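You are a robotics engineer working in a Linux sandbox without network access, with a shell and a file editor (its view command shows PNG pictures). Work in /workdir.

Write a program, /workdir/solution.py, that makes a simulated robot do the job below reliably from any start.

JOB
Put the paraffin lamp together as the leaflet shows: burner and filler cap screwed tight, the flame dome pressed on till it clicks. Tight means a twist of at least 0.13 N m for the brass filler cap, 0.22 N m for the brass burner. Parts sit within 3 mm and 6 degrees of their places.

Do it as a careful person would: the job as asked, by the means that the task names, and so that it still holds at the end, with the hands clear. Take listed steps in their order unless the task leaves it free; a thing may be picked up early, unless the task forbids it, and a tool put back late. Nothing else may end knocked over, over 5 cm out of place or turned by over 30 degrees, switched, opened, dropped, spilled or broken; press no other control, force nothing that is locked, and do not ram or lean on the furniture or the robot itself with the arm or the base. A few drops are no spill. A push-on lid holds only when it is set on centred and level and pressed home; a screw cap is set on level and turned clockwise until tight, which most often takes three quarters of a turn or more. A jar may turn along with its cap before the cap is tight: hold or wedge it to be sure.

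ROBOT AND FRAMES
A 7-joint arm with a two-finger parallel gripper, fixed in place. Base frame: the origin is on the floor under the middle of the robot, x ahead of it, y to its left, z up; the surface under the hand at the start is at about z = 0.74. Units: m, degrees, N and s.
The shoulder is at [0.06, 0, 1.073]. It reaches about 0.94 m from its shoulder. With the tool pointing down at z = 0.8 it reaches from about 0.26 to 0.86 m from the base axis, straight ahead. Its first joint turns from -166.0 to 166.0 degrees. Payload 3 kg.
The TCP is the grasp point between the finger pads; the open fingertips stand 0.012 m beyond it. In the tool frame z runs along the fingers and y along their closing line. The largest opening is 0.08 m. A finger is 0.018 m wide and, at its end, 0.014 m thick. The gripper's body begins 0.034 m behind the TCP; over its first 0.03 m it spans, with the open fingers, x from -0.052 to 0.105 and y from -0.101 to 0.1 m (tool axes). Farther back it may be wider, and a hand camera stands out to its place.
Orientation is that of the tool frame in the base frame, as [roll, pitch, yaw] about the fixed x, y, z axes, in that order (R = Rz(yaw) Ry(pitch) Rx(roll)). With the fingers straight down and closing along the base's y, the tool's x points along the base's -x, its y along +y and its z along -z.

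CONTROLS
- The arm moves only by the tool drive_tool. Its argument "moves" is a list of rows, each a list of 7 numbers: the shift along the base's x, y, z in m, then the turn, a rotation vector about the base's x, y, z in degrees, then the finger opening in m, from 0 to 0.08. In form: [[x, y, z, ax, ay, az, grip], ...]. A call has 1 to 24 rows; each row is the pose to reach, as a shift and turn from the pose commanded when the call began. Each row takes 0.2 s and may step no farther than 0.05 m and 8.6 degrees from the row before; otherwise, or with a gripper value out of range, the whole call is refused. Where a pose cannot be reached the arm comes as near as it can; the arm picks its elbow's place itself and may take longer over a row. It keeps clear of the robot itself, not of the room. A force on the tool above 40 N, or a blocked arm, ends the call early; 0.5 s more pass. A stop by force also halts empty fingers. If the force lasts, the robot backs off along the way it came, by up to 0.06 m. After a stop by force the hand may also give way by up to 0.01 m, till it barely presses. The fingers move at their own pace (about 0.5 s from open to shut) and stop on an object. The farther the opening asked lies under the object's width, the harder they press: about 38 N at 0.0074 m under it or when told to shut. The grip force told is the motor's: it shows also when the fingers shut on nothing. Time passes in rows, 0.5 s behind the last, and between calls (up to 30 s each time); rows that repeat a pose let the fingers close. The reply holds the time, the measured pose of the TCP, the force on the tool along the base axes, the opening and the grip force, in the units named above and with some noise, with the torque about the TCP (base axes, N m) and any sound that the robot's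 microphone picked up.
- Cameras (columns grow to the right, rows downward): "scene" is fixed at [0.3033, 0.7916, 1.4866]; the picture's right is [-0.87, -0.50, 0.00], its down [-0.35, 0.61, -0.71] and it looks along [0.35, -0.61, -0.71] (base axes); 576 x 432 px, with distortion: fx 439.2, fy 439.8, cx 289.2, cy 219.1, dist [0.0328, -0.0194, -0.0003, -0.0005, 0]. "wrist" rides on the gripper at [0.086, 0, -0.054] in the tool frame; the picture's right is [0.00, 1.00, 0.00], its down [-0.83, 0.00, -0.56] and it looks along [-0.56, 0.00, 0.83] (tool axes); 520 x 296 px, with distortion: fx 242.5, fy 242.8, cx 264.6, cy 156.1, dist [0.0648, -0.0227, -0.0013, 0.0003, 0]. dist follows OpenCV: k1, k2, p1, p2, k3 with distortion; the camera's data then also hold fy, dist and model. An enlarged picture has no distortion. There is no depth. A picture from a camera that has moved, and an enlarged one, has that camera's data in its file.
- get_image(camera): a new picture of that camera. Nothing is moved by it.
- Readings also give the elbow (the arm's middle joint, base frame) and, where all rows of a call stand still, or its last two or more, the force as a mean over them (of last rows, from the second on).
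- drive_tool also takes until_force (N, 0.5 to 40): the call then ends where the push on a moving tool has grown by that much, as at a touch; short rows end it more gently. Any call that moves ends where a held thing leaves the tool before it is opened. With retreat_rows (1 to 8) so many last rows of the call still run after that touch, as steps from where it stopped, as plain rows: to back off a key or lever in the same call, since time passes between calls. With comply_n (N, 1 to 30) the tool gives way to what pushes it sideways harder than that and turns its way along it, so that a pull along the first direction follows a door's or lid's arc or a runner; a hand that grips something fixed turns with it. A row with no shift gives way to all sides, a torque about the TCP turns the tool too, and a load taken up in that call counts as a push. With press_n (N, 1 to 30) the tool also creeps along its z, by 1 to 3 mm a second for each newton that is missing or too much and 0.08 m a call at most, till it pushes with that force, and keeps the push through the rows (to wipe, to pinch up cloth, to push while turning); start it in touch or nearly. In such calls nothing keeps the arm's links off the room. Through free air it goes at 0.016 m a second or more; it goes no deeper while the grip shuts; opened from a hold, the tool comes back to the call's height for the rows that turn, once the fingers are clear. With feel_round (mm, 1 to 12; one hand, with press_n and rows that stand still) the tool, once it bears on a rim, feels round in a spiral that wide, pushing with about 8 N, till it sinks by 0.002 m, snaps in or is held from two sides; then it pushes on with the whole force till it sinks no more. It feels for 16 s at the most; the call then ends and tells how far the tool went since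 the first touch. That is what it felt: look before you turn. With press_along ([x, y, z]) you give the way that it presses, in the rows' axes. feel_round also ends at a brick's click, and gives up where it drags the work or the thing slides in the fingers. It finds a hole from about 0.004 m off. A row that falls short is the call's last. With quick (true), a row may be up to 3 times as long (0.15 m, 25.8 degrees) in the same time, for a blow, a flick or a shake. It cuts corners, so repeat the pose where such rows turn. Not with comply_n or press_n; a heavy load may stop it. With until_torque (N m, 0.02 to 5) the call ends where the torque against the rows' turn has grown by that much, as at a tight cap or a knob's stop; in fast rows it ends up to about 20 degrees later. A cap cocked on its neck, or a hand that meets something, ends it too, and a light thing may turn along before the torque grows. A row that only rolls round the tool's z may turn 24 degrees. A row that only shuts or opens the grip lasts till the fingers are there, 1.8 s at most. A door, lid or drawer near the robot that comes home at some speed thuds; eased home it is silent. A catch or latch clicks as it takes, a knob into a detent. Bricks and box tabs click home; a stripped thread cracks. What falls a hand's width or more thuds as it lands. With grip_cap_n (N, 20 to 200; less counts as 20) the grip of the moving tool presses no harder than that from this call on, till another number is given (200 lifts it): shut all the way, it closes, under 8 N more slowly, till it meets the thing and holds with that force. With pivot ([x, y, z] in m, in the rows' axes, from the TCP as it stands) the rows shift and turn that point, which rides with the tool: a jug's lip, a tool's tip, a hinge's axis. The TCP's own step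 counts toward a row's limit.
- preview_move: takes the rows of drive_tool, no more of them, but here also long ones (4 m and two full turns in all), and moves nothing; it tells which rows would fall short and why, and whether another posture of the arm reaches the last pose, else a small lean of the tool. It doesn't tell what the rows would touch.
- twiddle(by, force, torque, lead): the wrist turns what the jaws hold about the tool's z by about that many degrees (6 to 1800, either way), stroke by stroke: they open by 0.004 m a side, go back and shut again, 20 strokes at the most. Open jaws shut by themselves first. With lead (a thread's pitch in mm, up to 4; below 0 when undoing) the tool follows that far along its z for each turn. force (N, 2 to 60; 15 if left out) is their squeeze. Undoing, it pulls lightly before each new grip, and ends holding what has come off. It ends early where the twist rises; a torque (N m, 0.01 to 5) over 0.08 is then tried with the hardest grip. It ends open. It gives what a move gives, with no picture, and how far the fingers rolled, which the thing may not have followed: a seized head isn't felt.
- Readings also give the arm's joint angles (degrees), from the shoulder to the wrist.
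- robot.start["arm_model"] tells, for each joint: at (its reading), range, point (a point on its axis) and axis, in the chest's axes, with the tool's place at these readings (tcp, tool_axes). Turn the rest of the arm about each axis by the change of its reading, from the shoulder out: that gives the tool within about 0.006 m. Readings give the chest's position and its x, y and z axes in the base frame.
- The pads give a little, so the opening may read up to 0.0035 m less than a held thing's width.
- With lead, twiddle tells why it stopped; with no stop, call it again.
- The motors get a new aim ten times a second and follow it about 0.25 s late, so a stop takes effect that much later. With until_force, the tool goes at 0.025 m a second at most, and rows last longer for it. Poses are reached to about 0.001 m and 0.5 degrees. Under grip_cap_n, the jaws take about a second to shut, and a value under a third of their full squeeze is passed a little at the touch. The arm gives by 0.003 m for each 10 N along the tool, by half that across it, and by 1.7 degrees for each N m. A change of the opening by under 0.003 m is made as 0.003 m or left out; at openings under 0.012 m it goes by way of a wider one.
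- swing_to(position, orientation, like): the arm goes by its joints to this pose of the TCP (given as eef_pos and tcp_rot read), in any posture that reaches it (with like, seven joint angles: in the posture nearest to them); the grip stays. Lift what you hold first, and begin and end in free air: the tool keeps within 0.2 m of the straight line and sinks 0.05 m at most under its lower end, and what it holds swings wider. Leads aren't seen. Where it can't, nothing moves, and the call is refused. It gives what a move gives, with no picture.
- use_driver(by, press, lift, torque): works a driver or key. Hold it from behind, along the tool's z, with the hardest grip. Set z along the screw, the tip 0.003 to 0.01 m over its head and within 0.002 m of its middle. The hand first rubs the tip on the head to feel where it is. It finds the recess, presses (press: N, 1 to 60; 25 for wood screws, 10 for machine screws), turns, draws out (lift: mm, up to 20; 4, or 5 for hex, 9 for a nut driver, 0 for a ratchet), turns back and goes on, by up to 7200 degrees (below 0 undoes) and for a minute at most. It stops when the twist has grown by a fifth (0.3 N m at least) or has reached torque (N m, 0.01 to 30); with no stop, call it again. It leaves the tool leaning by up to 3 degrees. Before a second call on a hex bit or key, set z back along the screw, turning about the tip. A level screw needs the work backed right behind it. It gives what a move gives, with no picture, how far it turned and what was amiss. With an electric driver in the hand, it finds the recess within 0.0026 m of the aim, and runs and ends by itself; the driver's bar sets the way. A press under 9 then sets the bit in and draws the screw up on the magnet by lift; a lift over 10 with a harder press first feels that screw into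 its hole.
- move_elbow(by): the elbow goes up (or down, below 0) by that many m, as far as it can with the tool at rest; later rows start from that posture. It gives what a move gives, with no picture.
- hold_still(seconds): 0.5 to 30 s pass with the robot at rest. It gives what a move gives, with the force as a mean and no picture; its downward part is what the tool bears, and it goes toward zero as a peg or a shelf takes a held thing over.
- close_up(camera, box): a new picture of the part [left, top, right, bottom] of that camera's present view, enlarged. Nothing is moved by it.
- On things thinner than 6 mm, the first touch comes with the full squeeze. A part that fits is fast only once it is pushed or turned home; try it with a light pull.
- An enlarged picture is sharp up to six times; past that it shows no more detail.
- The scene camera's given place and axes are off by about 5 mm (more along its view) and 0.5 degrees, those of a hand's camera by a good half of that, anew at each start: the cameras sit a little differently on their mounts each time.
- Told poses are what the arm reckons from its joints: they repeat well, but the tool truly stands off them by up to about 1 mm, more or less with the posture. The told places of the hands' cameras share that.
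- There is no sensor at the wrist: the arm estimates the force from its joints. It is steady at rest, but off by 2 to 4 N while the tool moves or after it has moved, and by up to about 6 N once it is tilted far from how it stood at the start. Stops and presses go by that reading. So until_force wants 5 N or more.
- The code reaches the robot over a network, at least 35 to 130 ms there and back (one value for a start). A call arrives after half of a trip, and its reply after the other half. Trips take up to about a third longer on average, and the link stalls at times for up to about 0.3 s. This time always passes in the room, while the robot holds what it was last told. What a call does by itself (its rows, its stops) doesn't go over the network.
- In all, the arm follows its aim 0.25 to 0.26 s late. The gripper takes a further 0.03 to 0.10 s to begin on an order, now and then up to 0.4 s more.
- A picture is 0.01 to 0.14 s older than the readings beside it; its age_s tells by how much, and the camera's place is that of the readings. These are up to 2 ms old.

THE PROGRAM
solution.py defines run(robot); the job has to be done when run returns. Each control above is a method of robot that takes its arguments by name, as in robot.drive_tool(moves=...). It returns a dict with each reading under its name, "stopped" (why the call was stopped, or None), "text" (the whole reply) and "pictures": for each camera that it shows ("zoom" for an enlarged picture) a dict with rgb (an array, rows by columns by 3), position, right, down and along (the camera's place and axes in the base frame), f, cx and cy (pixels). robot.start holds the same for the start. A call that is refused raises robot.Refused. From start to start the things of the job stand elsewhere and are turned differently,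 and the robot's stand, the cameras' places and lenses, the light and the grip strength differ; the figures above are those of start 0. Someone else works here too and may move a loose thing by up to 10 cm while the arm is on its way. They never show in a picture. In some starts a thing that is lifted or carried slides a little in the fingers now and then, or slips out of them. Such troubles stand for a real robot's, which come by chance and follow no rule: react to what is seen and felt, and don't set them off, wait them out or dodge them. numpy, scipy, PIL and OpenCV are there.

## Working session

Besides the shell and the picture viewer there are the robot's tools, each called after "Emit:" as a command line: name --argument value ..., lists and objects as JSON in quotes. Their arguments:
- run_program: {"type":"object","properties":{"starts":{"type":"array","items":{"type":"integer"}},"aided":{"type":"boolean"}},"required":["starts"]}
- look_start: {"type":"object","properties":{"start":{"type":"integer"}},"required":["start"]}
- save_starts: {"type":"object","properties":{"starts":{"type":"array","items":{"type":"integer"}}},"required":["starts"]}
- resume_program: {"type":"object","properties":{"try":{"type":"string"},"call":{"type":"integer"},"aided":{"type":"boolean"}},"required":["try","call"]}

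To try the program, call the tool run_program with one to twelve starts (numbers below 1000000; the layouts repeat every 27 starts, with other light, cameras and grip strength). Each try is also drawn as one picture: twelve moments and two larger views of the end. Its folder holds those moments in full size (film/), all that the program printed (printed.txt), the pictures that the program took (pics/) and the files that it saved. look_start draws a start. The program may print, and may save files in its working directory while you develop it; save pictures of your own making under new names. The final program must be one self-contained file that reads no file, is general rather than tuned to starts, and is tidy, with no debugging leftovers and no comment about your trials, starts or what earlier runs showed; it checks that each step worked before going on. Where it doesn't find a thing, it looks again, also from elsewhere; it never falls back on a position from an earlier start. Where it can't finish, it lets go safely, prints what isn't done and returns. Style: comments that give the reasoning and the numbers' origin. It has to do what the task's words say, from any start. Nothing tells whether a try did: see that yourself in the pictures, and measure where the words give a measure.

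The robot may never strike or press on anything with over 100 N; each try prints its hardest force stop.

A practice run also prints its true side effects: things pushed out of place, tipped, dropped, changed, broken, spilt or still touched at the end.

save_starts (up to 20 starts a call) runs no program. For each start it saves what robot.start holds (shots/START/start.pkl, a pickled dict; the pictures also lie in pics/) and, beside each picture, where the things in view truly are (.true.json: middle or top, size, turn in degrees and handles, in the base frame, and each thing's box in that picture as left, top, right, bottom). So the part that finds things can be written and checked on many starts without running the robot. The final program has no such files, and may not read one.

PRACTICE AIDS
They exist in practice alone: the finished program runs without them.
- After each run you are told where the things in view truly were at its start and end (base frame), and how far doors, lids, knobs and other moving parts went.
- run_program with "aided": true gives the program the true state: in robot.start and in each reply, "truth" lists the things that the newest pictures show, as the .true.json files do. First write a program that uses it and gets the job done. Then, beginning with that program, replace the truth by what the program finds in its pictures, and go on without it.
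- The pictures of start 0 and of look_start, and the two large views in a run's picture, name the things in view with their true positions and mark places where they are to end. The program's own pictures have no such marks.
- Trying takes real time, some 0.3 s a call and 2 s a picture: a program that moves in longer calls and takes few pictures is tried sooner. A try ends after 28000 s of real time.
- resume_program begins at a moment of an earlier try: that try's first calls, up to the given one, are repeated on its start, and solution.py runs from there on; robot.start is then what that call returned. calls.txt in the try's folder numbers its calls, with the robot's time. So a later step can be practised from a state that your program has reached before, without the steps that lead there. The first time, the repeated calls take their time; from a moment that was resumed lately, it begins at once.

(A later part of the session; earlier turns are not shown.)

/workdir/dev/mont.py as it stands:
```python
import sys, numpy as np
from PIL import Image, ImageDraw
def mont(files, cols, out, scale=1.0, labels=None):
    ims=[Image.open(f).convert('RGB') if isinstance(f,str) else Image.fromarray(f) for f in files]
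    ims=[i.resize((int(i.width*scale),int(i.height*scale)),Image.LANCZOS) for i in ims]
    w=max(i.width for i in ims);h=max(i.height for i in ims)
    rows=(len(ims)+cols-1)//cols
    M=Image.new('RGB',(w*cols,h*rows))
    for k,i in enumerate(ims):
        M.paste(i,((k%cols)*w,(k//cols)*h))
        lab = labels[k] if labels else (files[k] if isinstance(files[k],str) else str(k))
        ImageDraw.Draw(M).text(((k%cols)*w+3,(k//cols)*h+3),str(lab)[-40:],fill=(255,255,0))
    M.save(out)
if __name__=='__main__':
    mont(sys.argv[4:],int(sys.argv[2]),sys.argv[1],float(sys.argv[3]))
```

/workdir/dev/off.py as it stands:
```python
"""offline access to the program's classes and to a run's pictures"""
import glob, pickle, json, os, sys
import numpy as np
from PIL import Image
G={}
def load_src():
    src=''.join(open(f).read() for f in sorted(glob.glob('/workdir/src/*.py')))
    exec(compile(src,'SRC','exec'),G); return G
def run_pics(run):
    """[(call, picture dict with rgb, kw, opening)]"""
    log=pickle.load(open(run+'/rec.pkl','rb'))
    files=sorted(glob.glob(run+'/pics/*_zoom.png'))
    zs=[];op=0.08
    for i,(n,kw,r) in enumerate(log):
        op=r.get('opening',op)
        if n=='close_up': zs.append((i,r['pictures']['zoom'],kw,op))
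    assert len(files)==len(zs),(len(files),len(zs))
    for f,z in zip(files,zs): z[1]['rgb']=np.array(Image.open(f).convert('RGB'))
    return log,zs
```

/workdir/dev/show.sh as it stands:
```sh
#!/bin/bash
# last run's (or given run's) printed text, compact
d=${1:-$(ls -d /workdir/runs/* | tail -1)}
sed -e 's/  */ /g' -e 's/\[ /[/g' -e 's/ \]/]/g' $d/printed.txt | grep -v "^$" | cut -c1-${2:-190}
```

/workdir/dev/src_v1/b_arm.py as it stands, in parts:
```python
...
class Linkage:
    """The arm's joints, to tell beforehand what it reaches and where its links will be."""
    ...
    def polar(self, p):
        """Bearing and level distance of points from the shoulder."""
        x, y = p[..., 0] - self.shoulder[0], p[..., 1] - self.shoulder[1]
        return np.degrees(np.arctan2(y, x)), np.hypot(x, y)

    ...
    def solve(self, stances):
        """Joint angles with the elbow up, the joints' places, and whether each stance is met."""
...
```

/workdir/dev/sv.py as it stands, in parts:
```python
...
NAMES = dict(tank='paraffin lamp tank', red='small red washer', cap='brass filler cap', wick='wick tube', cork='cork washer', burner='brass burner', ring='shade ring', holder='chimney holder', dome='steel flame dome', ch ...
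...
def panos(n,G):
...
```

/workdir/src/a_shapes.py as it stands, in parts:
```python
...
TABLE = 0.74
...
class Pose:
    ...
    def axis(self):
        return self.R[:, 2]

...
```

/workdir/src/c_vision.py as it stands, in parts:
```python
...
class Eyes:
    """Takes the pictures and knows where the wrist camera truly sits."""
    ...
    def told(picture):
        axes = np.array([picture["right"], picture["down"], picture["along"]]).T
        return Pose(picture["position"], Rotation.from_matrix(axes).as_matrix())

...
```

View /tmp/m.png

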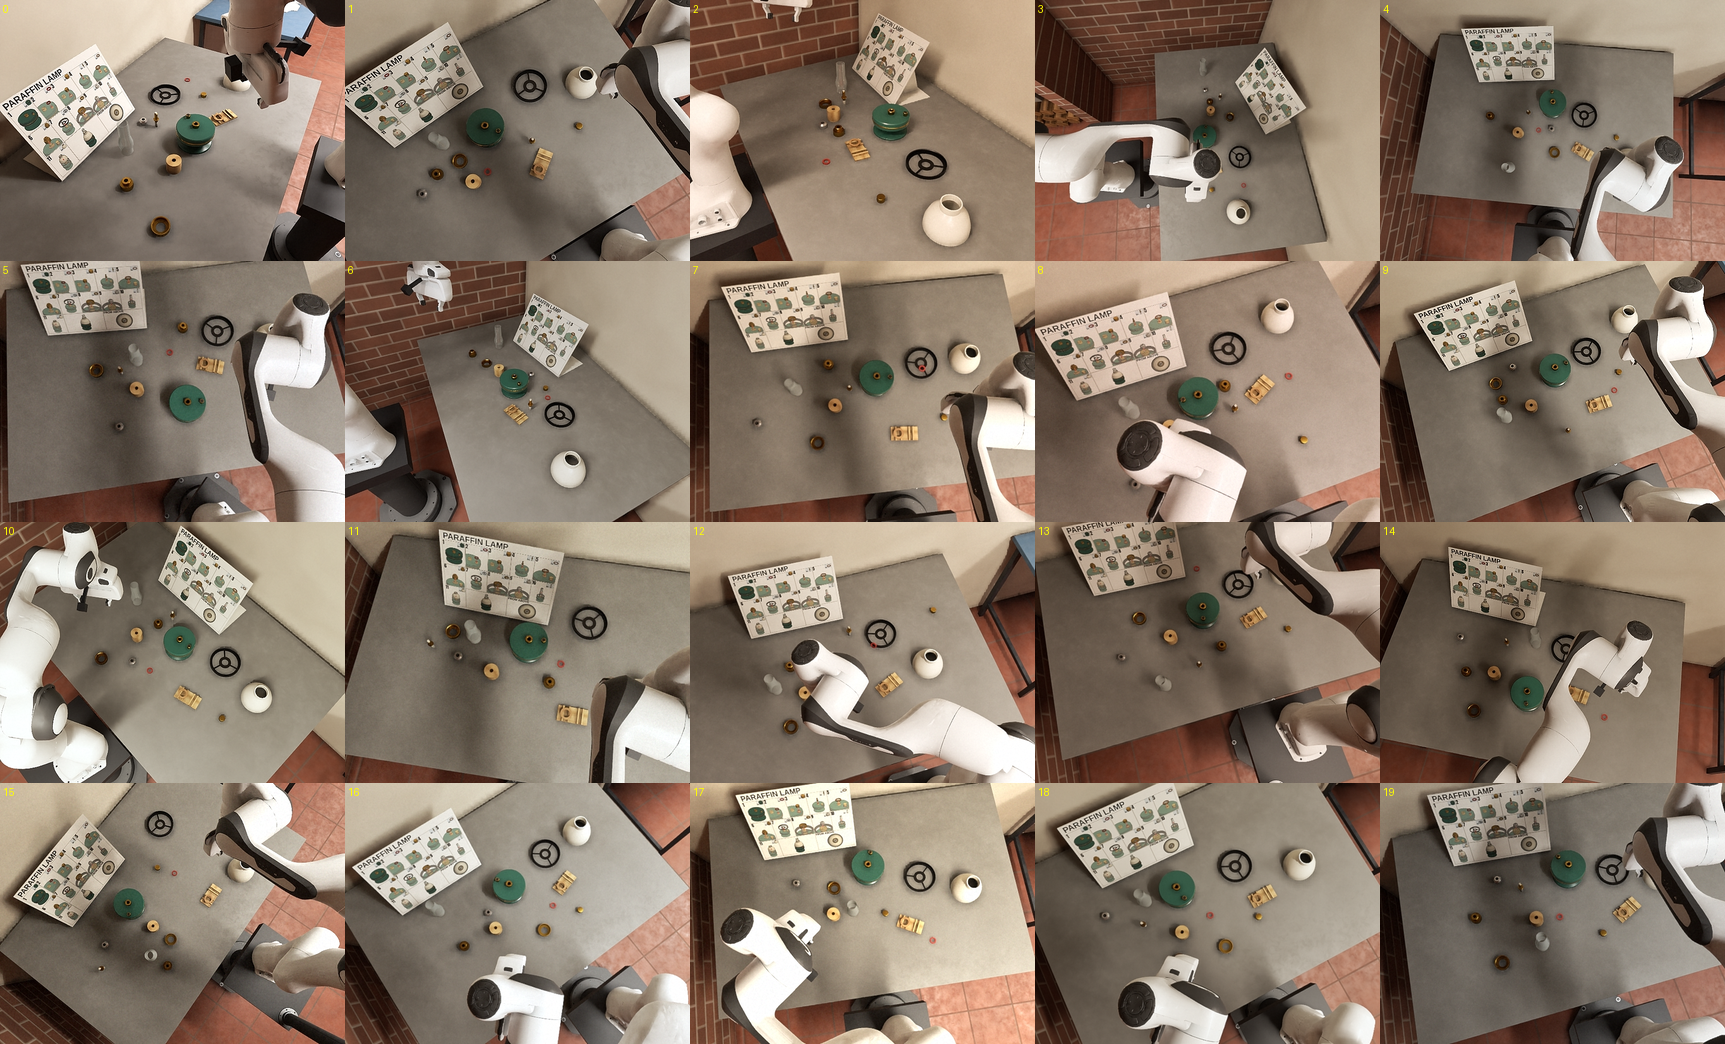

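```bash
cd /workdir && dev/show.sh runs/016_start0 170 | grep -v "stroke\|left " | head -190
```

```text
 [#36 ov42] calibrated 0.91 [1.74, -0.41, 0.13] [-0.22, 0.41, -0.08] [577. 149.8 740.1] [622.5 122.5 820.2]
== red washer call 36 t=23.8
 [#36 ov42] grasp red washer [790. -194. 752.5 165.1 0. -0.]
 [#40 ov43] measure red washer [790.9 -194.7 740.1] moved [0.9 -0.7 0.] share 0.97 TRUE [790, -194] y175 t0 z740
 [#41 ov44] measure red washer [790.7 -194.3 740.1] moved [-0.1 0.4 0.] share 0.98 TRUE [790, -194] y175 t0 z740
 #44 drive_tool t=36.6 p=[0.7909, -0.1947, 0.7529] F=[1.2, -0.1, 0.4] M=[0.04, 0.02, -0.02] o=0.041 g=0.1 | stopped in row 11: the force on the tool changed by as much as
 [#44 ov44] touch at [0.2 -0.4 0.4 0.1 0. -0.1]
 [#47 ov45] measure red washer [790. -194.2 740.1] moved [-0.7 0.1 0.] share 0.80 TRUE [790, -194] y175 t0 z740
 [#48 ov45] gripped 26.200000000000003 0.7 [-0.3 0.3 0.3 0.1 0.2 0.1]
 [#50 ov46] measure red washer [790. -194.3 740.1] moved [0.1 -0.1 0.] share 1.00 TRUE [790, -194] y175 t0 z740
 [#50 ov47] in hand [-1.6 -0.2 13.] seen [0. -0. -0.] [0.1 -0.2 -0.]
 [#53 ov48] held red washer [-0.4 -0. 0.2] [0.5 -0.2 0.] moved 0.08 share 0.99 o 26.2 [788.8 -193.2] 779.5 TRUE [790, -194] y175 t1 z780
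 [#56 ov49] held red washer [-0.1 -0. 0.] [0.5 0.1 0.] moved 0.07 share 0.87 o 26.2 [622.4 122.5] 859.1 TRUE [622, 121] y72 t1 z859
 [#57 ov50] measure filler neck [622.5 122.6 820.2] moved [0. 0.1 0.] share 0.91 TRUE ?
 [#58 ov50] over [-0.1 -0.2 0.1 -0.1 0.1 -0.] TRUE [622, 121] y72 t0 z838 TRUE ?
 [#59 ov50] down True [-0.3 0.2 -0.6 -0.1 0.1 -0.] [0.8, 0.7, 1.7] TRUE [622, 123] y77 t2 z820
 [#64 ov51] inspect red washer [622.6 122.3 820.6] off [0.1 -0.2 0.3] tilt 0.1 share 0.95 TRUE [622, 123] y77 t0 z820
== filler cap call 64 t=55.3
 [#64 ov51] grasp filler cap [666. -118. 755.1 59. 0. -0.]
 [#67 ov52] measure filler cap [667.1 -119.2 740.1] moved [1.1 -1.2 0.] share 0.70 TRUE [666, -118] y-85 t0 z740
 [#69 ov53] measure filler cap [667.3 -118.6 740.1] moved [0.2 0.6 0.] share 0.78 TRUE [666, -118] y-85 t0 z740
 [#74 ov54] measure filler cap [667.2 -118.7 740.1] moved [-0.1 -0.2 0.] share 0.67 TRUE [666, -118] y-85 t0 z740
 [#75 ov54] gripped 24.299999999999997 22.7 [-0. 0.6 0.2 0. 0.1 0.1]
 [#77 ov55] measure filler cap [667.4 -119. 740.1] moved [0.2 -0.3 -0.] share 0.87 TRUE [667, -119] y-85 t0 z740
 [#77 ov56] in hand [-0.1 -0.2 15.1] seen [-0.3 0. 0.1] [0.1 -0.4 -0.]
 [#80 ov57] held filler cap [-0. -0. 0.] [0.1 0. 0.] moved 0.03 share 0.90 o 24.3 [667.3 -118.2] 779.7 TRUE [667, -119] y-85 t0 z779
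 [#83 ov58] held filler cap [-0.2 0. 0.2] [-0. 0. 0.] moved 0.07 share 0.93 o 24.3 [622.1 123.2] 859.5 TRUE [622, 123] y-82 t0 z859
 [#84 ov59] measure filler neck [622.4 122.3 820.2] moved [-0.1 -0.2 0.] share 0.96 TRUE ?
 [#85 ov59] over [-0.2 -0.1 0. -0.3 -0.1 -0.] TRUE [622, 122] y-82 t0 z838 TRUE ?
 #86 drive_tool t=74.5 p=[0.622, 0.1226, 0.8441] F=[0.3, 1.4, 1.2] M=[0.02, 0.24, -0.1] o=0.0241 g=22.5 | stopped in row 10: the force on the tool changed by as much as w
 [#86 ov59] down False [-0.2 0.2 4.7 -0.3 -0. -0.] [0.3, 1.4, 1.2] TRUE [622, 122] y-80 t0 z828
 [#91 ov60] inspect filler cap [622.6 122.1 828.2] off [0.3 -0.2 4.] tilt 0.0 share 0.85 TRUE [622, 122] y-79 t0 z828
 [#91 ov60] sweep 212.26863893899835 -97.73136106100165
== down filler cap call 125 t=129.7
 [#126 ov65] sweep 212.26863893899835 -97.73136106100165
 [#130 ov65] twiddled [0.1 -0.2 1.1 -11.7 0. 0.2] TRUE [622, 122] y-84 t0 z824 TRUE [577, 150] y-31 t0 z740
 [#134 ov66] inspect filler cap [623.3 121.9 823.8] off [0.9 -0.4 -0.5] tilt 1.4 share 0.81 TRUE [622, 122] y-84 t0 z824
== wick tube call 134 t=151.2
 [#134 ov66] grasp wick tube [744. 155. 798.1 192.8 0. -0.]
 #136 move_elbow t=154.8 p=[0.7438, 0.1549, 0.8676] F=[1.2, 1.2, -2.0] M=[-0.04, 0.06, -0.29] o=0.0794 g=0.0 | out of reach, approached as far as the arm can: row 1
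 [#138 ov67] measure wick tube [745.5 154.6 740.1] moved [1.5 -0.4 0.] share 0.83 TRUE [744, 155] y153 t0 z740
 [#139 ov68] measure wick tube [745.4 154.7 740.1] moved [-0. 0.1 0.] share 0.84 TRUE [744, 155] y153 t0 z740
 [#144 ov69] measure wick tube [745.4 154.5 740.1] moved [-0. -0.1 0.] share 0.85 TRUE [744, 155] y153 t0 z740
 [#145 ov69] gripped 12.0 30.7 [0.3 0.3 0.3 0. -0.1 0.2]
 [#147 ov70] measure wick tube [745.2 154.6 740.1] moved [-0.2 0.1 0.] share 0.70 TRUE [744, 155] y153 t0 z740
 [#147 ov71] in hand [-2. -0.3 58.3] seen [0.9 -0. -0.5] [0.2 0.4 0.]
 [#150 ov72] held wick tube [-0.8 0.1 -1.7] [-0.1 -2.9 -0.] moved 0.82 share 0.83 o 12.0 [743.4 154.7] 779.8 TRUE [744, 155] y153 t0 z780
 [#150 ov72] SLID
 [#154 ov73] held wick tube [0. -0. -0.1] [0. -0.2 0.] moved 0.09 share 0.89 o 12.0 [577.2 150.3] 859.2 TRUE [577, 151] y27 t3 z857
 [#155 ov74] measure tank [578. 149.7 740.1] moved [1.1 -0.1 0.] share 0.93 TRUE [577, 150] y-31 t0 z740
 [#156 ov74] over [-0.2 -0.1 -0.4 0.2 0.2 -0.1] TRUE [577, 150] y27 t3 z835 TRUE [577, 150] y-31 t0 z740
 #158 drive_tool t=179.0 p=[0.5776, 0.1505, 0.8528] F=[0.1, 0.3, 1.4] M=[0.12, -0.11, -0.05] o=0.012 g=30.2 | stopped in row 15: the force on the tool changed by as much 
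 [#158 ov74] down False [-0.2 0.5 2.1 -0.3 -0.1 0.2] [0.1, 0.3, 1.4] TRUE [577, 151] y27 t3 z794
 [#160 ov74] pressed [-0.1 0.4 2.1 -0.3 -0.1 0.2] [-0.4, 0.2, 3.5] TRUE [578, 150] y27 t3 z794
 [#165 ov75] inspect wick tube [578.2 149.8 795.] off [0.1 0.1 0.9] tilt 0.6 share 0.88 TRUE [577, 150] y27 t0 z794
== cork washer call 165 t=186.0
 [#165 ov75] grasp cork washer [546. -6. 766.5 69.3 0. -0.]
 [#168 ov76] measure cork washer [546.3 -6.7 754.1] moved [0.3 -0.7 0.] share 0.90 TRUE [546, -6] y-119 t0 z754
 [#169 ov77] measure cork washer [546.3 -6.6 754.1] moved [-0. 0. 0.] share 0.89 TRUE [546, -6] y-119 t0 z754
 #172 drive_tool t=194.5 p=[0.5471, -0.0068, 0.7669] F=[-0.2, 0.4, 0.4] M=[0.2, -0.1, -0.1] o=0.056 g=0.1 | stopped in row 11: the force on the tool changed by as much as
 [#172 ov77] touch at [0.8 -0.2 0.4 0.2 0.2 -0.2]
 [#175 ov78] measure cork washer [546.5 -6.4 754.1] moved [0.2 0.2 0.] share 0.88 TRUE [545, -6] y-119 t0 z754
 [#176 ov78] gripped 40.5 17.5 [-0.7 0.2 0.3 -0.3 -0.1 0.1]
 [#178 ov79] measure cork washer [546.2 -6.3 754.1] moved [-0.2 0.1 0.] share 0.84 TRUE [545, -6] y-119 t0 z754
 [#178 ov80] in hand [-1. -0.1 12.7] seen [0.5 0. -0.4] [0. 0.2 -0.]
 [#181 ov81] held cork washer [0. 0. -0.] [0. -0.1 0.] moved 0.03 share 0.78 o 40.5 [546.2 -6.1] 793.8 TRUE [546, -7] y-120 t0 z794
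 [#184 ov82] held cork washer [0. -0. -0.] [0.1 -0. -0.] moved 0.01 share 0.80 o 40.5 [577.7 150.4] 894.2 TRUE [577, 149] y-122 t0 z894
 [#186 ov83] measure tank [577.8 149.4 740.1] moved [-0.3 -0.3 0.] share 0.98 TRUE [577, 150] y-31 t0 z740
 [#187 ov83] over [-0.4 0.1 -0.1 0.1 -0. 0.1] TRUE [577, 149] y-122 t0 z873 TRUE [577, 150] y-31 t0 z740
 [#189 ov83] down True [-0. 0.5 4.1 0.2 -0. 0.2] [1.4, 0.4, 1.4] TRUE [577, 149] y-122 t0 z824
 [#194 ov84] inspect cork washer [577.5 148.5 820.3] off [-0.2 -0.9 0.2] tilt 0.2 share 0.96 TRUE [577, 149] y-123 t0 z820
== burner call 194 t=215.9
 [#194 ov84] grasp burner [676. 440. 774.6 65.5 0. -0.]
 [#197 ov85] measure burner [676.7 440.3 740.1] moved [0.7 0.3 0.] share 0.91 TRUE [676, 440] y-138 t0 z740
 [#198 ov86] measure burner [676.3 440. 740.1] moved [-0.3 -0.3 -0.] share 0.91 TRUE [676, 440] y-138 t0 z740
 [#203 ov87] measure burner [676.6 440.5 740.1] moved [0.2 0.4 0.] share 0.97 TRUE [676, 440] y-138 t0 z740
 [#204 ov87] gripped 27.400000000000002 22.9 [-0.2 -0. -0.2 -0.1 0.1 -0.1]
 [#206 ov88] measure burner [677. 440.5 740.1] moved [0.5 -0. 0.] share 0.91 TRUE [676, 440] y-137 t0 z740
 [#206 ov89] in hand [-1.3 -0.2 34.3] seen [0.3 -0.2 -0.2] [0.4 0.1 -0.]
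 [#209 ov90] held burner [0.1 0. -0.] [0. 0. 0.] moved 0.02 share 0.98 o 27.4 [677. 441.] 780.2 TRUE [676, 440] y-137 t0 z780
 [#212 ov91] held burner [0.2 0. -0.1] [-0. 0.1 0.] moved 0.04 share 0.97 o 27.4 [578.2 149.3] 894.0 TRUE [577, 148] y-137 t0 z894
 [#213 ov92] measure tank [578. 149.6 740.1] moved [0.3 0.2 0.] share 0.96 TRUE [577, 150] y-31 t0 z740
 [#214 ov92] over [0.3 0.1 -0.2 -0.2 0.1 0.1] TRUE [577, 149] y-137 t0 z873 TRUE [577, 150] y-31 t0 z740
 #216 drive_tool t=241.6 p=[0.5772, 0.149, 0.8646] F=[0.6, 0.5, -0.3] M=[-0.07, 0.07, -0.16] o=0.027 g=20.6 | stopped in row 16: the force on the tool changed by as much 
 [#216 ov92] down False [-0.1 0.5 6.1 -0.2 0.1 0.1] [0.6, 0.5, -0.3] TRUE [577, 150] y-131 t0 z830
 [#218 ov92] pressed [-0.1 0.5 6. -0.2 0.1 0.] [-1.5, 2.2, 1.6] TRUE [577, 150] y-131 t0 z830
 [#223 ov93] inspect burner [577.6 149.3 830.1] off [-0.4 -0.4 6.] tilt 0.2 share 0.91 TRUE [577, 150] y-131 t0 z830
 [#223 ov93] sweep 216.1096362896462 -93.8903637103538
== down burner call 257 t=303.5
 [#258 ov98] sweep 206.1096362896462 86.1096362896462
 [#262 ov98] twiddled [-0.2 0.5 -1.4 -10.6 0. -0.2] TRUE [577, 150] y-151 t0 z824 TRUE [577, 150] y-33 t0 z740
 [#266 ov99] inspect burner [577.8 149.7 824.] off [-0.2 0. -0.1] tilt 0.1 share 0.92 TRUE [577, 150] y-151 t0 z824
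== shade ring call 266 t=326.2
 [#266 ov99] grasp shade ring [822.2 31.2 756.8 177.3 0. -0.]
 [#269 ov100] measure shade ring [820.3 -35.8 740.1] moved [1.3 0.2 0.] share 0.76 TRUE [819, -36] y-170 t0 z740
 [#270 ov101] measure shade ring [820.4 -36. 740.1] moved [0.1 -0.1 -0.] share 0.76 TRUE [819, -36] y-170 t0 z740
 [#275 ov102] measure shade ring [820. -36. 740.1] moved [-0.4 -0. 0.] share 0.82 TRUE [819, -36] y-170 t0 z740
 [#276 ov102] gripped 0.9 38.0 [0.2 -0. 0.5 0.2 0.1 0.3]
 [#278 ov103] measure shade ring [818.9 -35.7 740.1] moved [-1.1 0.3 0.] share 0.84 TRUE [818, -35] y-171 t0 z740
 [#278 ov104] in hand [-3.3 66.7 17.3] seen [0.2 -0.1 -0.2] [0. -0. 0.]
 [#281 ov105] held shade ring [0. -0.1 0.7] [0.6 0.1 0.] moved 0.78 share 0.83 o 0.9 [817. -35.6] 780.0 TRUE [818, -36] y-171 t1 z778
 [#281 ov105] SLID
 [#284 ov106] held shade ring [-0. -0. 0.2] [0.2 0. 0.] moved 0.23 share 0.83 o 0.9 [577.5 150.] 893.7 TRUE [577, 149] y78 t0 z893
 [#286 ov107] measure burner [577.9 149.6 824.1] moved [-0.1 0. -0.] share 0.92 TRUE [577, 150] y-151 t0 z824
 [#287 ov107] over [0.3 0.1 -0.2 0.2 0. -0.1] TRUE [578, 149] y78 t0 z872 TRUE [577, 150] y-151 t0 z824
 [#289 ov107] down True [-0.3 0.1 -0.5 0.2 0.1 -0.1] [0.8, 0.7, 0.2] TRUE [577, 149] y77 t0 z843
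 [#294 ov108] inspect shade ring [577.8 148.9 843.8] off [-0.1 -0.7 -0.4] tilt 0.1 share 0.82 TRUE [577, 149] y77 t0 z844
== chimney holder call 294 t=355.2
 [#294 ov108] grasp chimney holder [506. 504. 753.9 68.5 0. -0.]
 [#297 ov109] measure chimney holder [506.4 503.6 740.1] moved [0.4 -0.4 -0.] share 0.90 TRUE [506, 504] y43 t0 z740
 [#298 ov110] measure chimney holder [506.6 503.7 740.1] moved [0.1 0.1 -0.] share 0.91 TRUE [506, 504] y43 t0 z740
 [#303 ov111] measure chimney holder [506.4 504. 740.1] moved [-0.2 0.2 0.] share 0.87 TRUE [506, 504] y43 t0 z740
 [#304 ov111] gripped 55.5 22.6 [0.3 0.1 0.2 -0.2 0. 0.2]
 [#306 ov112] measure chimney holder [507.4 503.6 740.1] moved [1. -0.3 0.] share 0.82 TRUE [507, 504] y43 t0 z740
 [#306 ov113] in hand [-0.9 -0.2 13.8] seen [0.2 -0. -0.1] [0.2 0.2 0.]
 [#309 ov114] held chimney holder [-0.1 0. 0.] [0. -0.1 -0.] moved 0.04 share 0.84 o 55.5 [506.4 504.7] 780.2 TRUE [506, 504] y43 t0 z780
 [#312 ov115] held chimney holder [-0. 0. -0.] [-0. -0.1 -0.] moved 0.03 share 0.90 o 55.5 [578.6 149.2] 894.0 TRUE [578, 149] y41 t0 z894
 [#313 ov116] measure burner [577.8 149.7 824.1] moved [-0.1 0.1 -0.] share 0.90 TRUE [577, 150] y-151 t0 z824
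 [#314 ov116] over [0.3 -0.2 0.3 0.2 -0.1 -0.1] TRUE [578, 149] y41 t0 z873 TRUE [577, 150] y-151 t0 z824
 [#315 ov116] down True [-0.4 0.5 0. 0.2 -0.1 -0.1] [0.7, 0.5, 2.1] TRUE [577, 149] y41 t0 z848
 [#320 ov117] inspect chimney holder [577.8 149.1 848.] off [-0.1 -0.6 -0.1] tilt 0.2 share 0.98 TRUE [577, 149] y41 t0 z848
== flame dome call 320 t=382.9
 [#320 ov117] grasp flame dome [800. 166. 759.6 42.6 0. -0.]
 [#323 ov118] measure flame dome [801.3 165.4 740.1] moved [1.3 -0.6 0.] share 0.97 TRUE [800, 166] y50 t0 z740
 [#324 ov119] measure flame dome [800.9 165.2 740.1] moved [-0.4 -0.2 0.] share 0.95 TRUE [800, 166] y50 t0 z740
 [#329 ov120] measure flame dome [801.4 165.4 740.1] moved [0.4 0.2 0.] share 0.97 TRUE [800, 166] y50 t0 z740
 [#330 ov120] gripped 31.2 22.6 [0.4 0.1 0.3 -0.1 0.2 -0.1]
 [#332 ov121] measure flame dome [801.8 165.1 740.1] moved [0.4 -0.4 0.] share 0.94 TRUE [801, 165] y50 t0 z740
 [#332 ov122] in hand [-0.9 -0.2 19.9] seen [0.6 -0. -0.4] [-0. 0. 0.]
 [#336 ov123] held flame dome [0. 0. -0.] [-0.1 0.1 0.] moved 0.02 share 0.96 o 31.2 [801.1 165.6] 779.3 TRUE [800, 165] y50 t0 z780
 [#339 ov124] held flame dome [0.1 -0. -0.] [0. 0.2 0.] moved 0.04 share 0.98 o 31.2 [578. 150.] 894.8 TRUE [577, 149] y63 t0 z894
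 [#340 ov125] measure burner [577.9 149.8 824.1] moved [0.1 0.1 0.] share 0.96 TRUE [577, 150] y-151 t0 z824
 [#341 ov125] over [-0. 0.2 -0.3 0.1 -0. 0.1] TRUE [577, 149] y63 t0 z873 TRUE [577, 150] y-151 t0 z824
 #342 drive_tool t=403.6 p=[0.5775, 0.1494, 0.8793] F=[0.1, 0.1, 0.2] M=[-0.02, 0.1, -0.06] o=0.031 g=22.1 | stopped in row 13: the force on the tool changed by as much a
 [#342 ov125] down False [0.3 0.3 1.3 0.1 -0. -0.] [0.1, 0.1, 0.2] TRUE [577, 150] y66 t0 z860
 [#344 ov125] pressed [0.2 0.6 0.4 0.1 -0. -0.1] [1.4, 0.3, 1.9] TRUE [577, 150] y70 t0 z860
 [#349 ov126] inspect flame dome [577.6 149.5 859.7] off [-0.3 -0.4 1.6] tilt 0.1 share 0.99 TRUE [577, 150] y70 t0 z860
 #352 drive_tool t=417.4 p=[0.5783, 0.1497, 0.893] F=[-1.1, 0.9, 2.4] M=[0.02, 0.14, 0.06] o=0.0 g=25.8 | heard: snap / stopped in row 16: the force on the tool changed b
 [#352 ov126] pressed [0.4 -0.1 0.9 -0. 0.1 -0.1] [-1.1, 0.9, 2.4]
 [#356 ov127] inspect flame dome [577.8 149.6 858.8] off [-0.1 -0.2 0.7] tilt 0.1 share 0.98 TRUE [577, 150] y70 t0 z858
== glass chimney call 356 t=420.7
 [#356 ov127] grasp glass chimney [768. 318. 865.1 54.2 0. -0.]
 [#359 ov128] measure glass chimney [768. 317.1 740.1] moved [-0. -0.9 -0.] share 0.77 TRUE [768, 318] y162 t0 z740
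 [#360 ov129] measure glass chimney [768.3 317.3 740.1] moved [0.3 0.1 0.] share 0.79 TRUE [768, 318] y162 t0 z740
 [#365 ov130] measure glass chimney [768.6 317.6 740.1] moved [0.3 0.3 0.] share 0.80 TRUE [768, 318] y162 t0 z740
 [#366 ov130] gripped 38.199999999999996 18.3 [-0.1 0.2 -0.1 -0.1 -0.2 -0.1]
 [#368 ov131] measure glass chimney [768.9 317.4 740.1] moved [0.4 -0.2 0.] share 0.78 TRUE [768, 318] y162 t0 z740
 [#368 ov132] in hand [-0.7 0.4 124.7] seen [0.3 0. -0.4] [-0. -0. 0.]
 [#371 ov133] held glass chimney [-0.1 -0. 0.1] [0. 0. -0.] moved 0.07 share 0.72 o 38.2 [768.8 317.7] 779.7 TRUE [768, 317] y162 t0 z780
 [#374 ov134] held glass chimney [2. -0. 0.6] [0. 1.1 -0.] moved 1.16 share 0.65 o 38.2 [578.3 149.8] 898.9 TRUE [578, 149] y164 t0 z899
 [#374 ov134] SLID
 [#375 ov135] measure chimney holder [577.8 149.1 848.1] moved [-0.1 -0.6 -0.] share 0.87 TRUE [577, 149] y41 t0 z848
 [#376 ov135] over [0.4 0.1 -0.1 0.1 -0.1 0.] TRUE [578, 149] y164 t1 z878 TRUE [577, 149] y41 t0 z848
 [#377 ov135] down True [0.1 -0. -0.5 0.2 -0.1 0.] [-0.1, 0.7, 1.1] TRUE [578, 149] y164 t1 z852
 [#382 ov136] inspect glass chimney [578.6 148.9 852.5] off [0.9 -0.2 0.4] tilt 0.1 share 0.74 TRUE [578, 150] y164 t0 z852
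== shade call 382 t=446.8
 [#382 ov136] grasp shade [573.3 -288.7 833.4 60.4 0. 60.]
 [#385 ov137] measure shade [573.4 -290.3 740.1] moved [1.4 0.7 -0.] share 0.87 TRUE [572, -291] y-150 t0 z740
 [#386 ov138] measure shade [573.5 -290.6 740.1] moved [0.2 -0.3 0.] share 0.86 TRUE [572, -291] y-150 t0 z740
 [#391 ov139] measure shade [573.5 -290.7 740.1] moved [-0. -0. 0.] share 0.93 TRUE [572, -291] y-150 t0 z740
 [#392 ov139] gripped 56.2 22.5 [0.3 0.7 0.1 -0.1 -0. -0.1]
 [#394 ov140] measure shade [574.1 -290.9 740.1] moved [0.6 -0.2 0.] share 0.92 TRUE [573, -291] y-150 t0 z740
 [#394 ov141] in hand [-79. -0.2 50.2] seen [0.1 0. 0.] [-0. 0.1 -0.]
 [#397 ov142] held shade [0.2 0. 0.1] [-0. 0.2 -0.] moved 0.07 share 0.92 o 56.2 [573.3 -291.1] 779.6 TRUE [573, -291] y-150 t0 z780
 [#400 ov143] held shade [0.2 -0.1 0.1] [0. 0.1 0.] moved 0.07 share 0.93 o 56.2 [577.5 149.6] 1017.3 TRUE [577, 150] y-154 t0 z1017
 [#401 ov144] measure shade ring [577.9 150.4 844.1] moved [-0. 0.7 -0.] share 0.93 TRUE [577, 149] y78 t0 z844
 [#402 ov144] over [0.2 0. 0.2 0.2 -0.1 0.2] TRUE [578, 150] y-154 t0 z996 TRUE [577, 149] y78 t0 z844
 [#407 ov144] down True [0.7 0.1 -0.2 -0.3 0.1 0.1] [-1.0, 4.2, -1.3] TRUE [578, 150] y-155 t0 z848
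 [#412 ov145] inspect shade [579. 148.6 848.1] off [1.1 -1.8 -0.1] tilt 1.2 share 0.94 TRUE [578, 150] y-155 t0 z848
real 758 s, cpu 20 s
```

```bash
cd /workdir/dev && cat > f4.py <<'EOF'
from sv import *
G=load_src(); globals().update(G)
np.set_printoptions(suppress=True,precision=2,linewidth=200)
ims=[]
for n in range(20):
    vs,T=panos(n,G); st=pickle.load(open('/workdir/shots/%d/start.pkl'%n,'rb'))
    g=np.median(vs[1].rgb[::8,::8].reshape(-1,3),0)
    w=st['pictures']['wrist']['rgb']; s=st['pictures']['scene']['rgb']
    f=lambda c: np.r_[np.log(c[0]/c[1]),np.log(c[2]/c[1]),np.log(c).mean()]
    h,wd=s.shape[:2]
    lk=Linkage(st); c=Eyes.told(st['pictures']['scene']); q=c.p+c.axis*(TABLE-c.p[2])/c.axis[2]
    tank=np.array(T[NAMES['tank']]['centre']); a=np.radians(T[NAMES['tank']]['yaw']); fil=tank+0.053*np.array([np.cos(a),np.sin(a),0])
    ok=[lk.solve(np.array([[fil[0],fil[1],z,lk.polar(fil)[0]+y,0,0] for y in (-110,0,200)])) for z in (0.832,0.88)]
    print(n,f(g),f(np.median(w.reshape(-1,3),0))-f(g),f(np.median(s[h//4:-h//4,wd//4:-wd//4].reshape(-1,3),0))-f(g),'b0 %.0f'%lk.polar(q)[0],'filler r %.3f'%lk.polar(fil)[1],[(o[2].all(),round(o[0][:,3].min())) for o in ok])
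EOF
python3 f4.py
```

```text
0 [ 0.09 -0.13  4.7 ] [ 0.    0.01 -0.14] [-0.01  0.04  0.12] b0 13 filler r 0.575 [(np.True_, 122), (np.True_, 122)]
1 [ 0.11 -0.12  4.65] [0.01 0.   0.1 ] [-0.01 -0.   -0.1 ] b0 12 filler r 0.608 [(np.True_, 114), (np.True_, 115)]
2 [ 0.14 -0.16  4.74] [ 0.   -0.02 -0.01] [ 0.04 -0.03 -0.15] b0 12 filler r 0.662 [(np.True_, 101), (np.True_, 101)]
3 [ 0.13 -0.14  4.54] [-0.01 -0.    0.19] [-0.01  0.    0.03] b0 21 filler r 0.570 [(np.True_, 123), (np.True_, 123)]
4 [ 0.14 -0.15  4.71] [ 0.   -0.01  0.03] [-0.05  0.03 -0.07] b0 6 filler r 0.793 [(np.True_, 49), (np.True_, 49)]
5 [ 0.11 -0.16  4.63] [ 0.02  0.01 -0.07] [-0.    0.03 -0.13] b0 -37 filler r 0.442 [(np.True_, 148), (np.True_, 149)]
6 [ 0.05 -0.09  4.88] [ 0.01 -0.   -0.1 ] [ 0.04 -0.01 -0.2 ] b0 3 filler r 0.646 [(np.True_, 105), (np.True_, 105)]
7 [ 0.09 -0.13  4.61] [-0.   -0.02  0.21] [ 0.04 -0.05  0.04] b0 18 filler r 0.656 [(np.True_, 102), (np.True_, 103)]
8 [ 0.13 -0.14  4.93] [ 0.01 -0.   -0.25] [ 0.03 -0.02 -0.19] b0 18 filler r 0.648 [(np.True_, 105), (np.True_, 105)]
9 [ 0.05 -0.14  4.39] [-0.01  0.02  0.2 ] [0.05 0.   0.34] b0 18 filler r 0.645 [(np.True_, 106), (np.True_, 106)]
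10 [ 0.1  -0.14  4.87] [-0.   -0.01 -0.07] [-0.03 -0.01 -0.12] b0 8 filler r 0.582 [(np.True_, 120), (np.True_, 120)]
11 [ 0.09 -0.17  4.78] [-0.    0.02  0.04] [-0.01  0.02 -0.16] b0 15 filler r 0.701 [(np.True_, 90), (np.True_, 90)]
12 [ 0.1  -0.13  4.81] [ 0.01  0.   -0.11] [ 0.01 -0.02 -0.  ] b0 11 filler r 0.560 [(np.True_, 125), (np.True_, 125)]
13 [ 0.11 -0.12  4.59] [-0.03 -0.01  0.09] [ 0.05 -0.05 -0.04] b0 36 filler r 0.550 [(np.True_, 127), (np.True_, 127)]
14 [ 0.12 -0.14  4.77] [-0.   -0.    0.09] [ 0.02 -0.05 -0.14] b0 2 filler r 0.356 [(np.True_, 164), (np.True_, 164)]
15 [ 0.08 -0.13  4.76] [-0.01  0.    0.07] [ 0.   -0.01 -0.02] b0 11 filler r 0.672 [(np.True_, 98), (np.True_, 99)]
16 [ 0.1  -0.15  4.77] [ 0.    0.   -0.04] [-0.04  0.05  0.07] b0 15 filler r 0.739 [(np.True_, 77), (np.True_, 77)]
17 [ 0.12 -0.16  4.75] [-0.    0.   -0.05] [-0.02 -0.    0.09] b0 9 filler r 0.748 [(np.True_, 74), (np.True_, 74)]
18 [ 0.18 -0.19  4.72] [ 0.01  0.01 -0.02] [-0.08  0.05 -0.11] b0 14 filler r 0.653 [(np.True_, 103), (np.True_, 104)]
19 [ 0.07 -0.09  4.54] [-0.01  0.01  0.34] [-0.   -0.01  0.03] b0 19 filler r 0.736 [(np.True_, 78), (np.True_, 78)]
```

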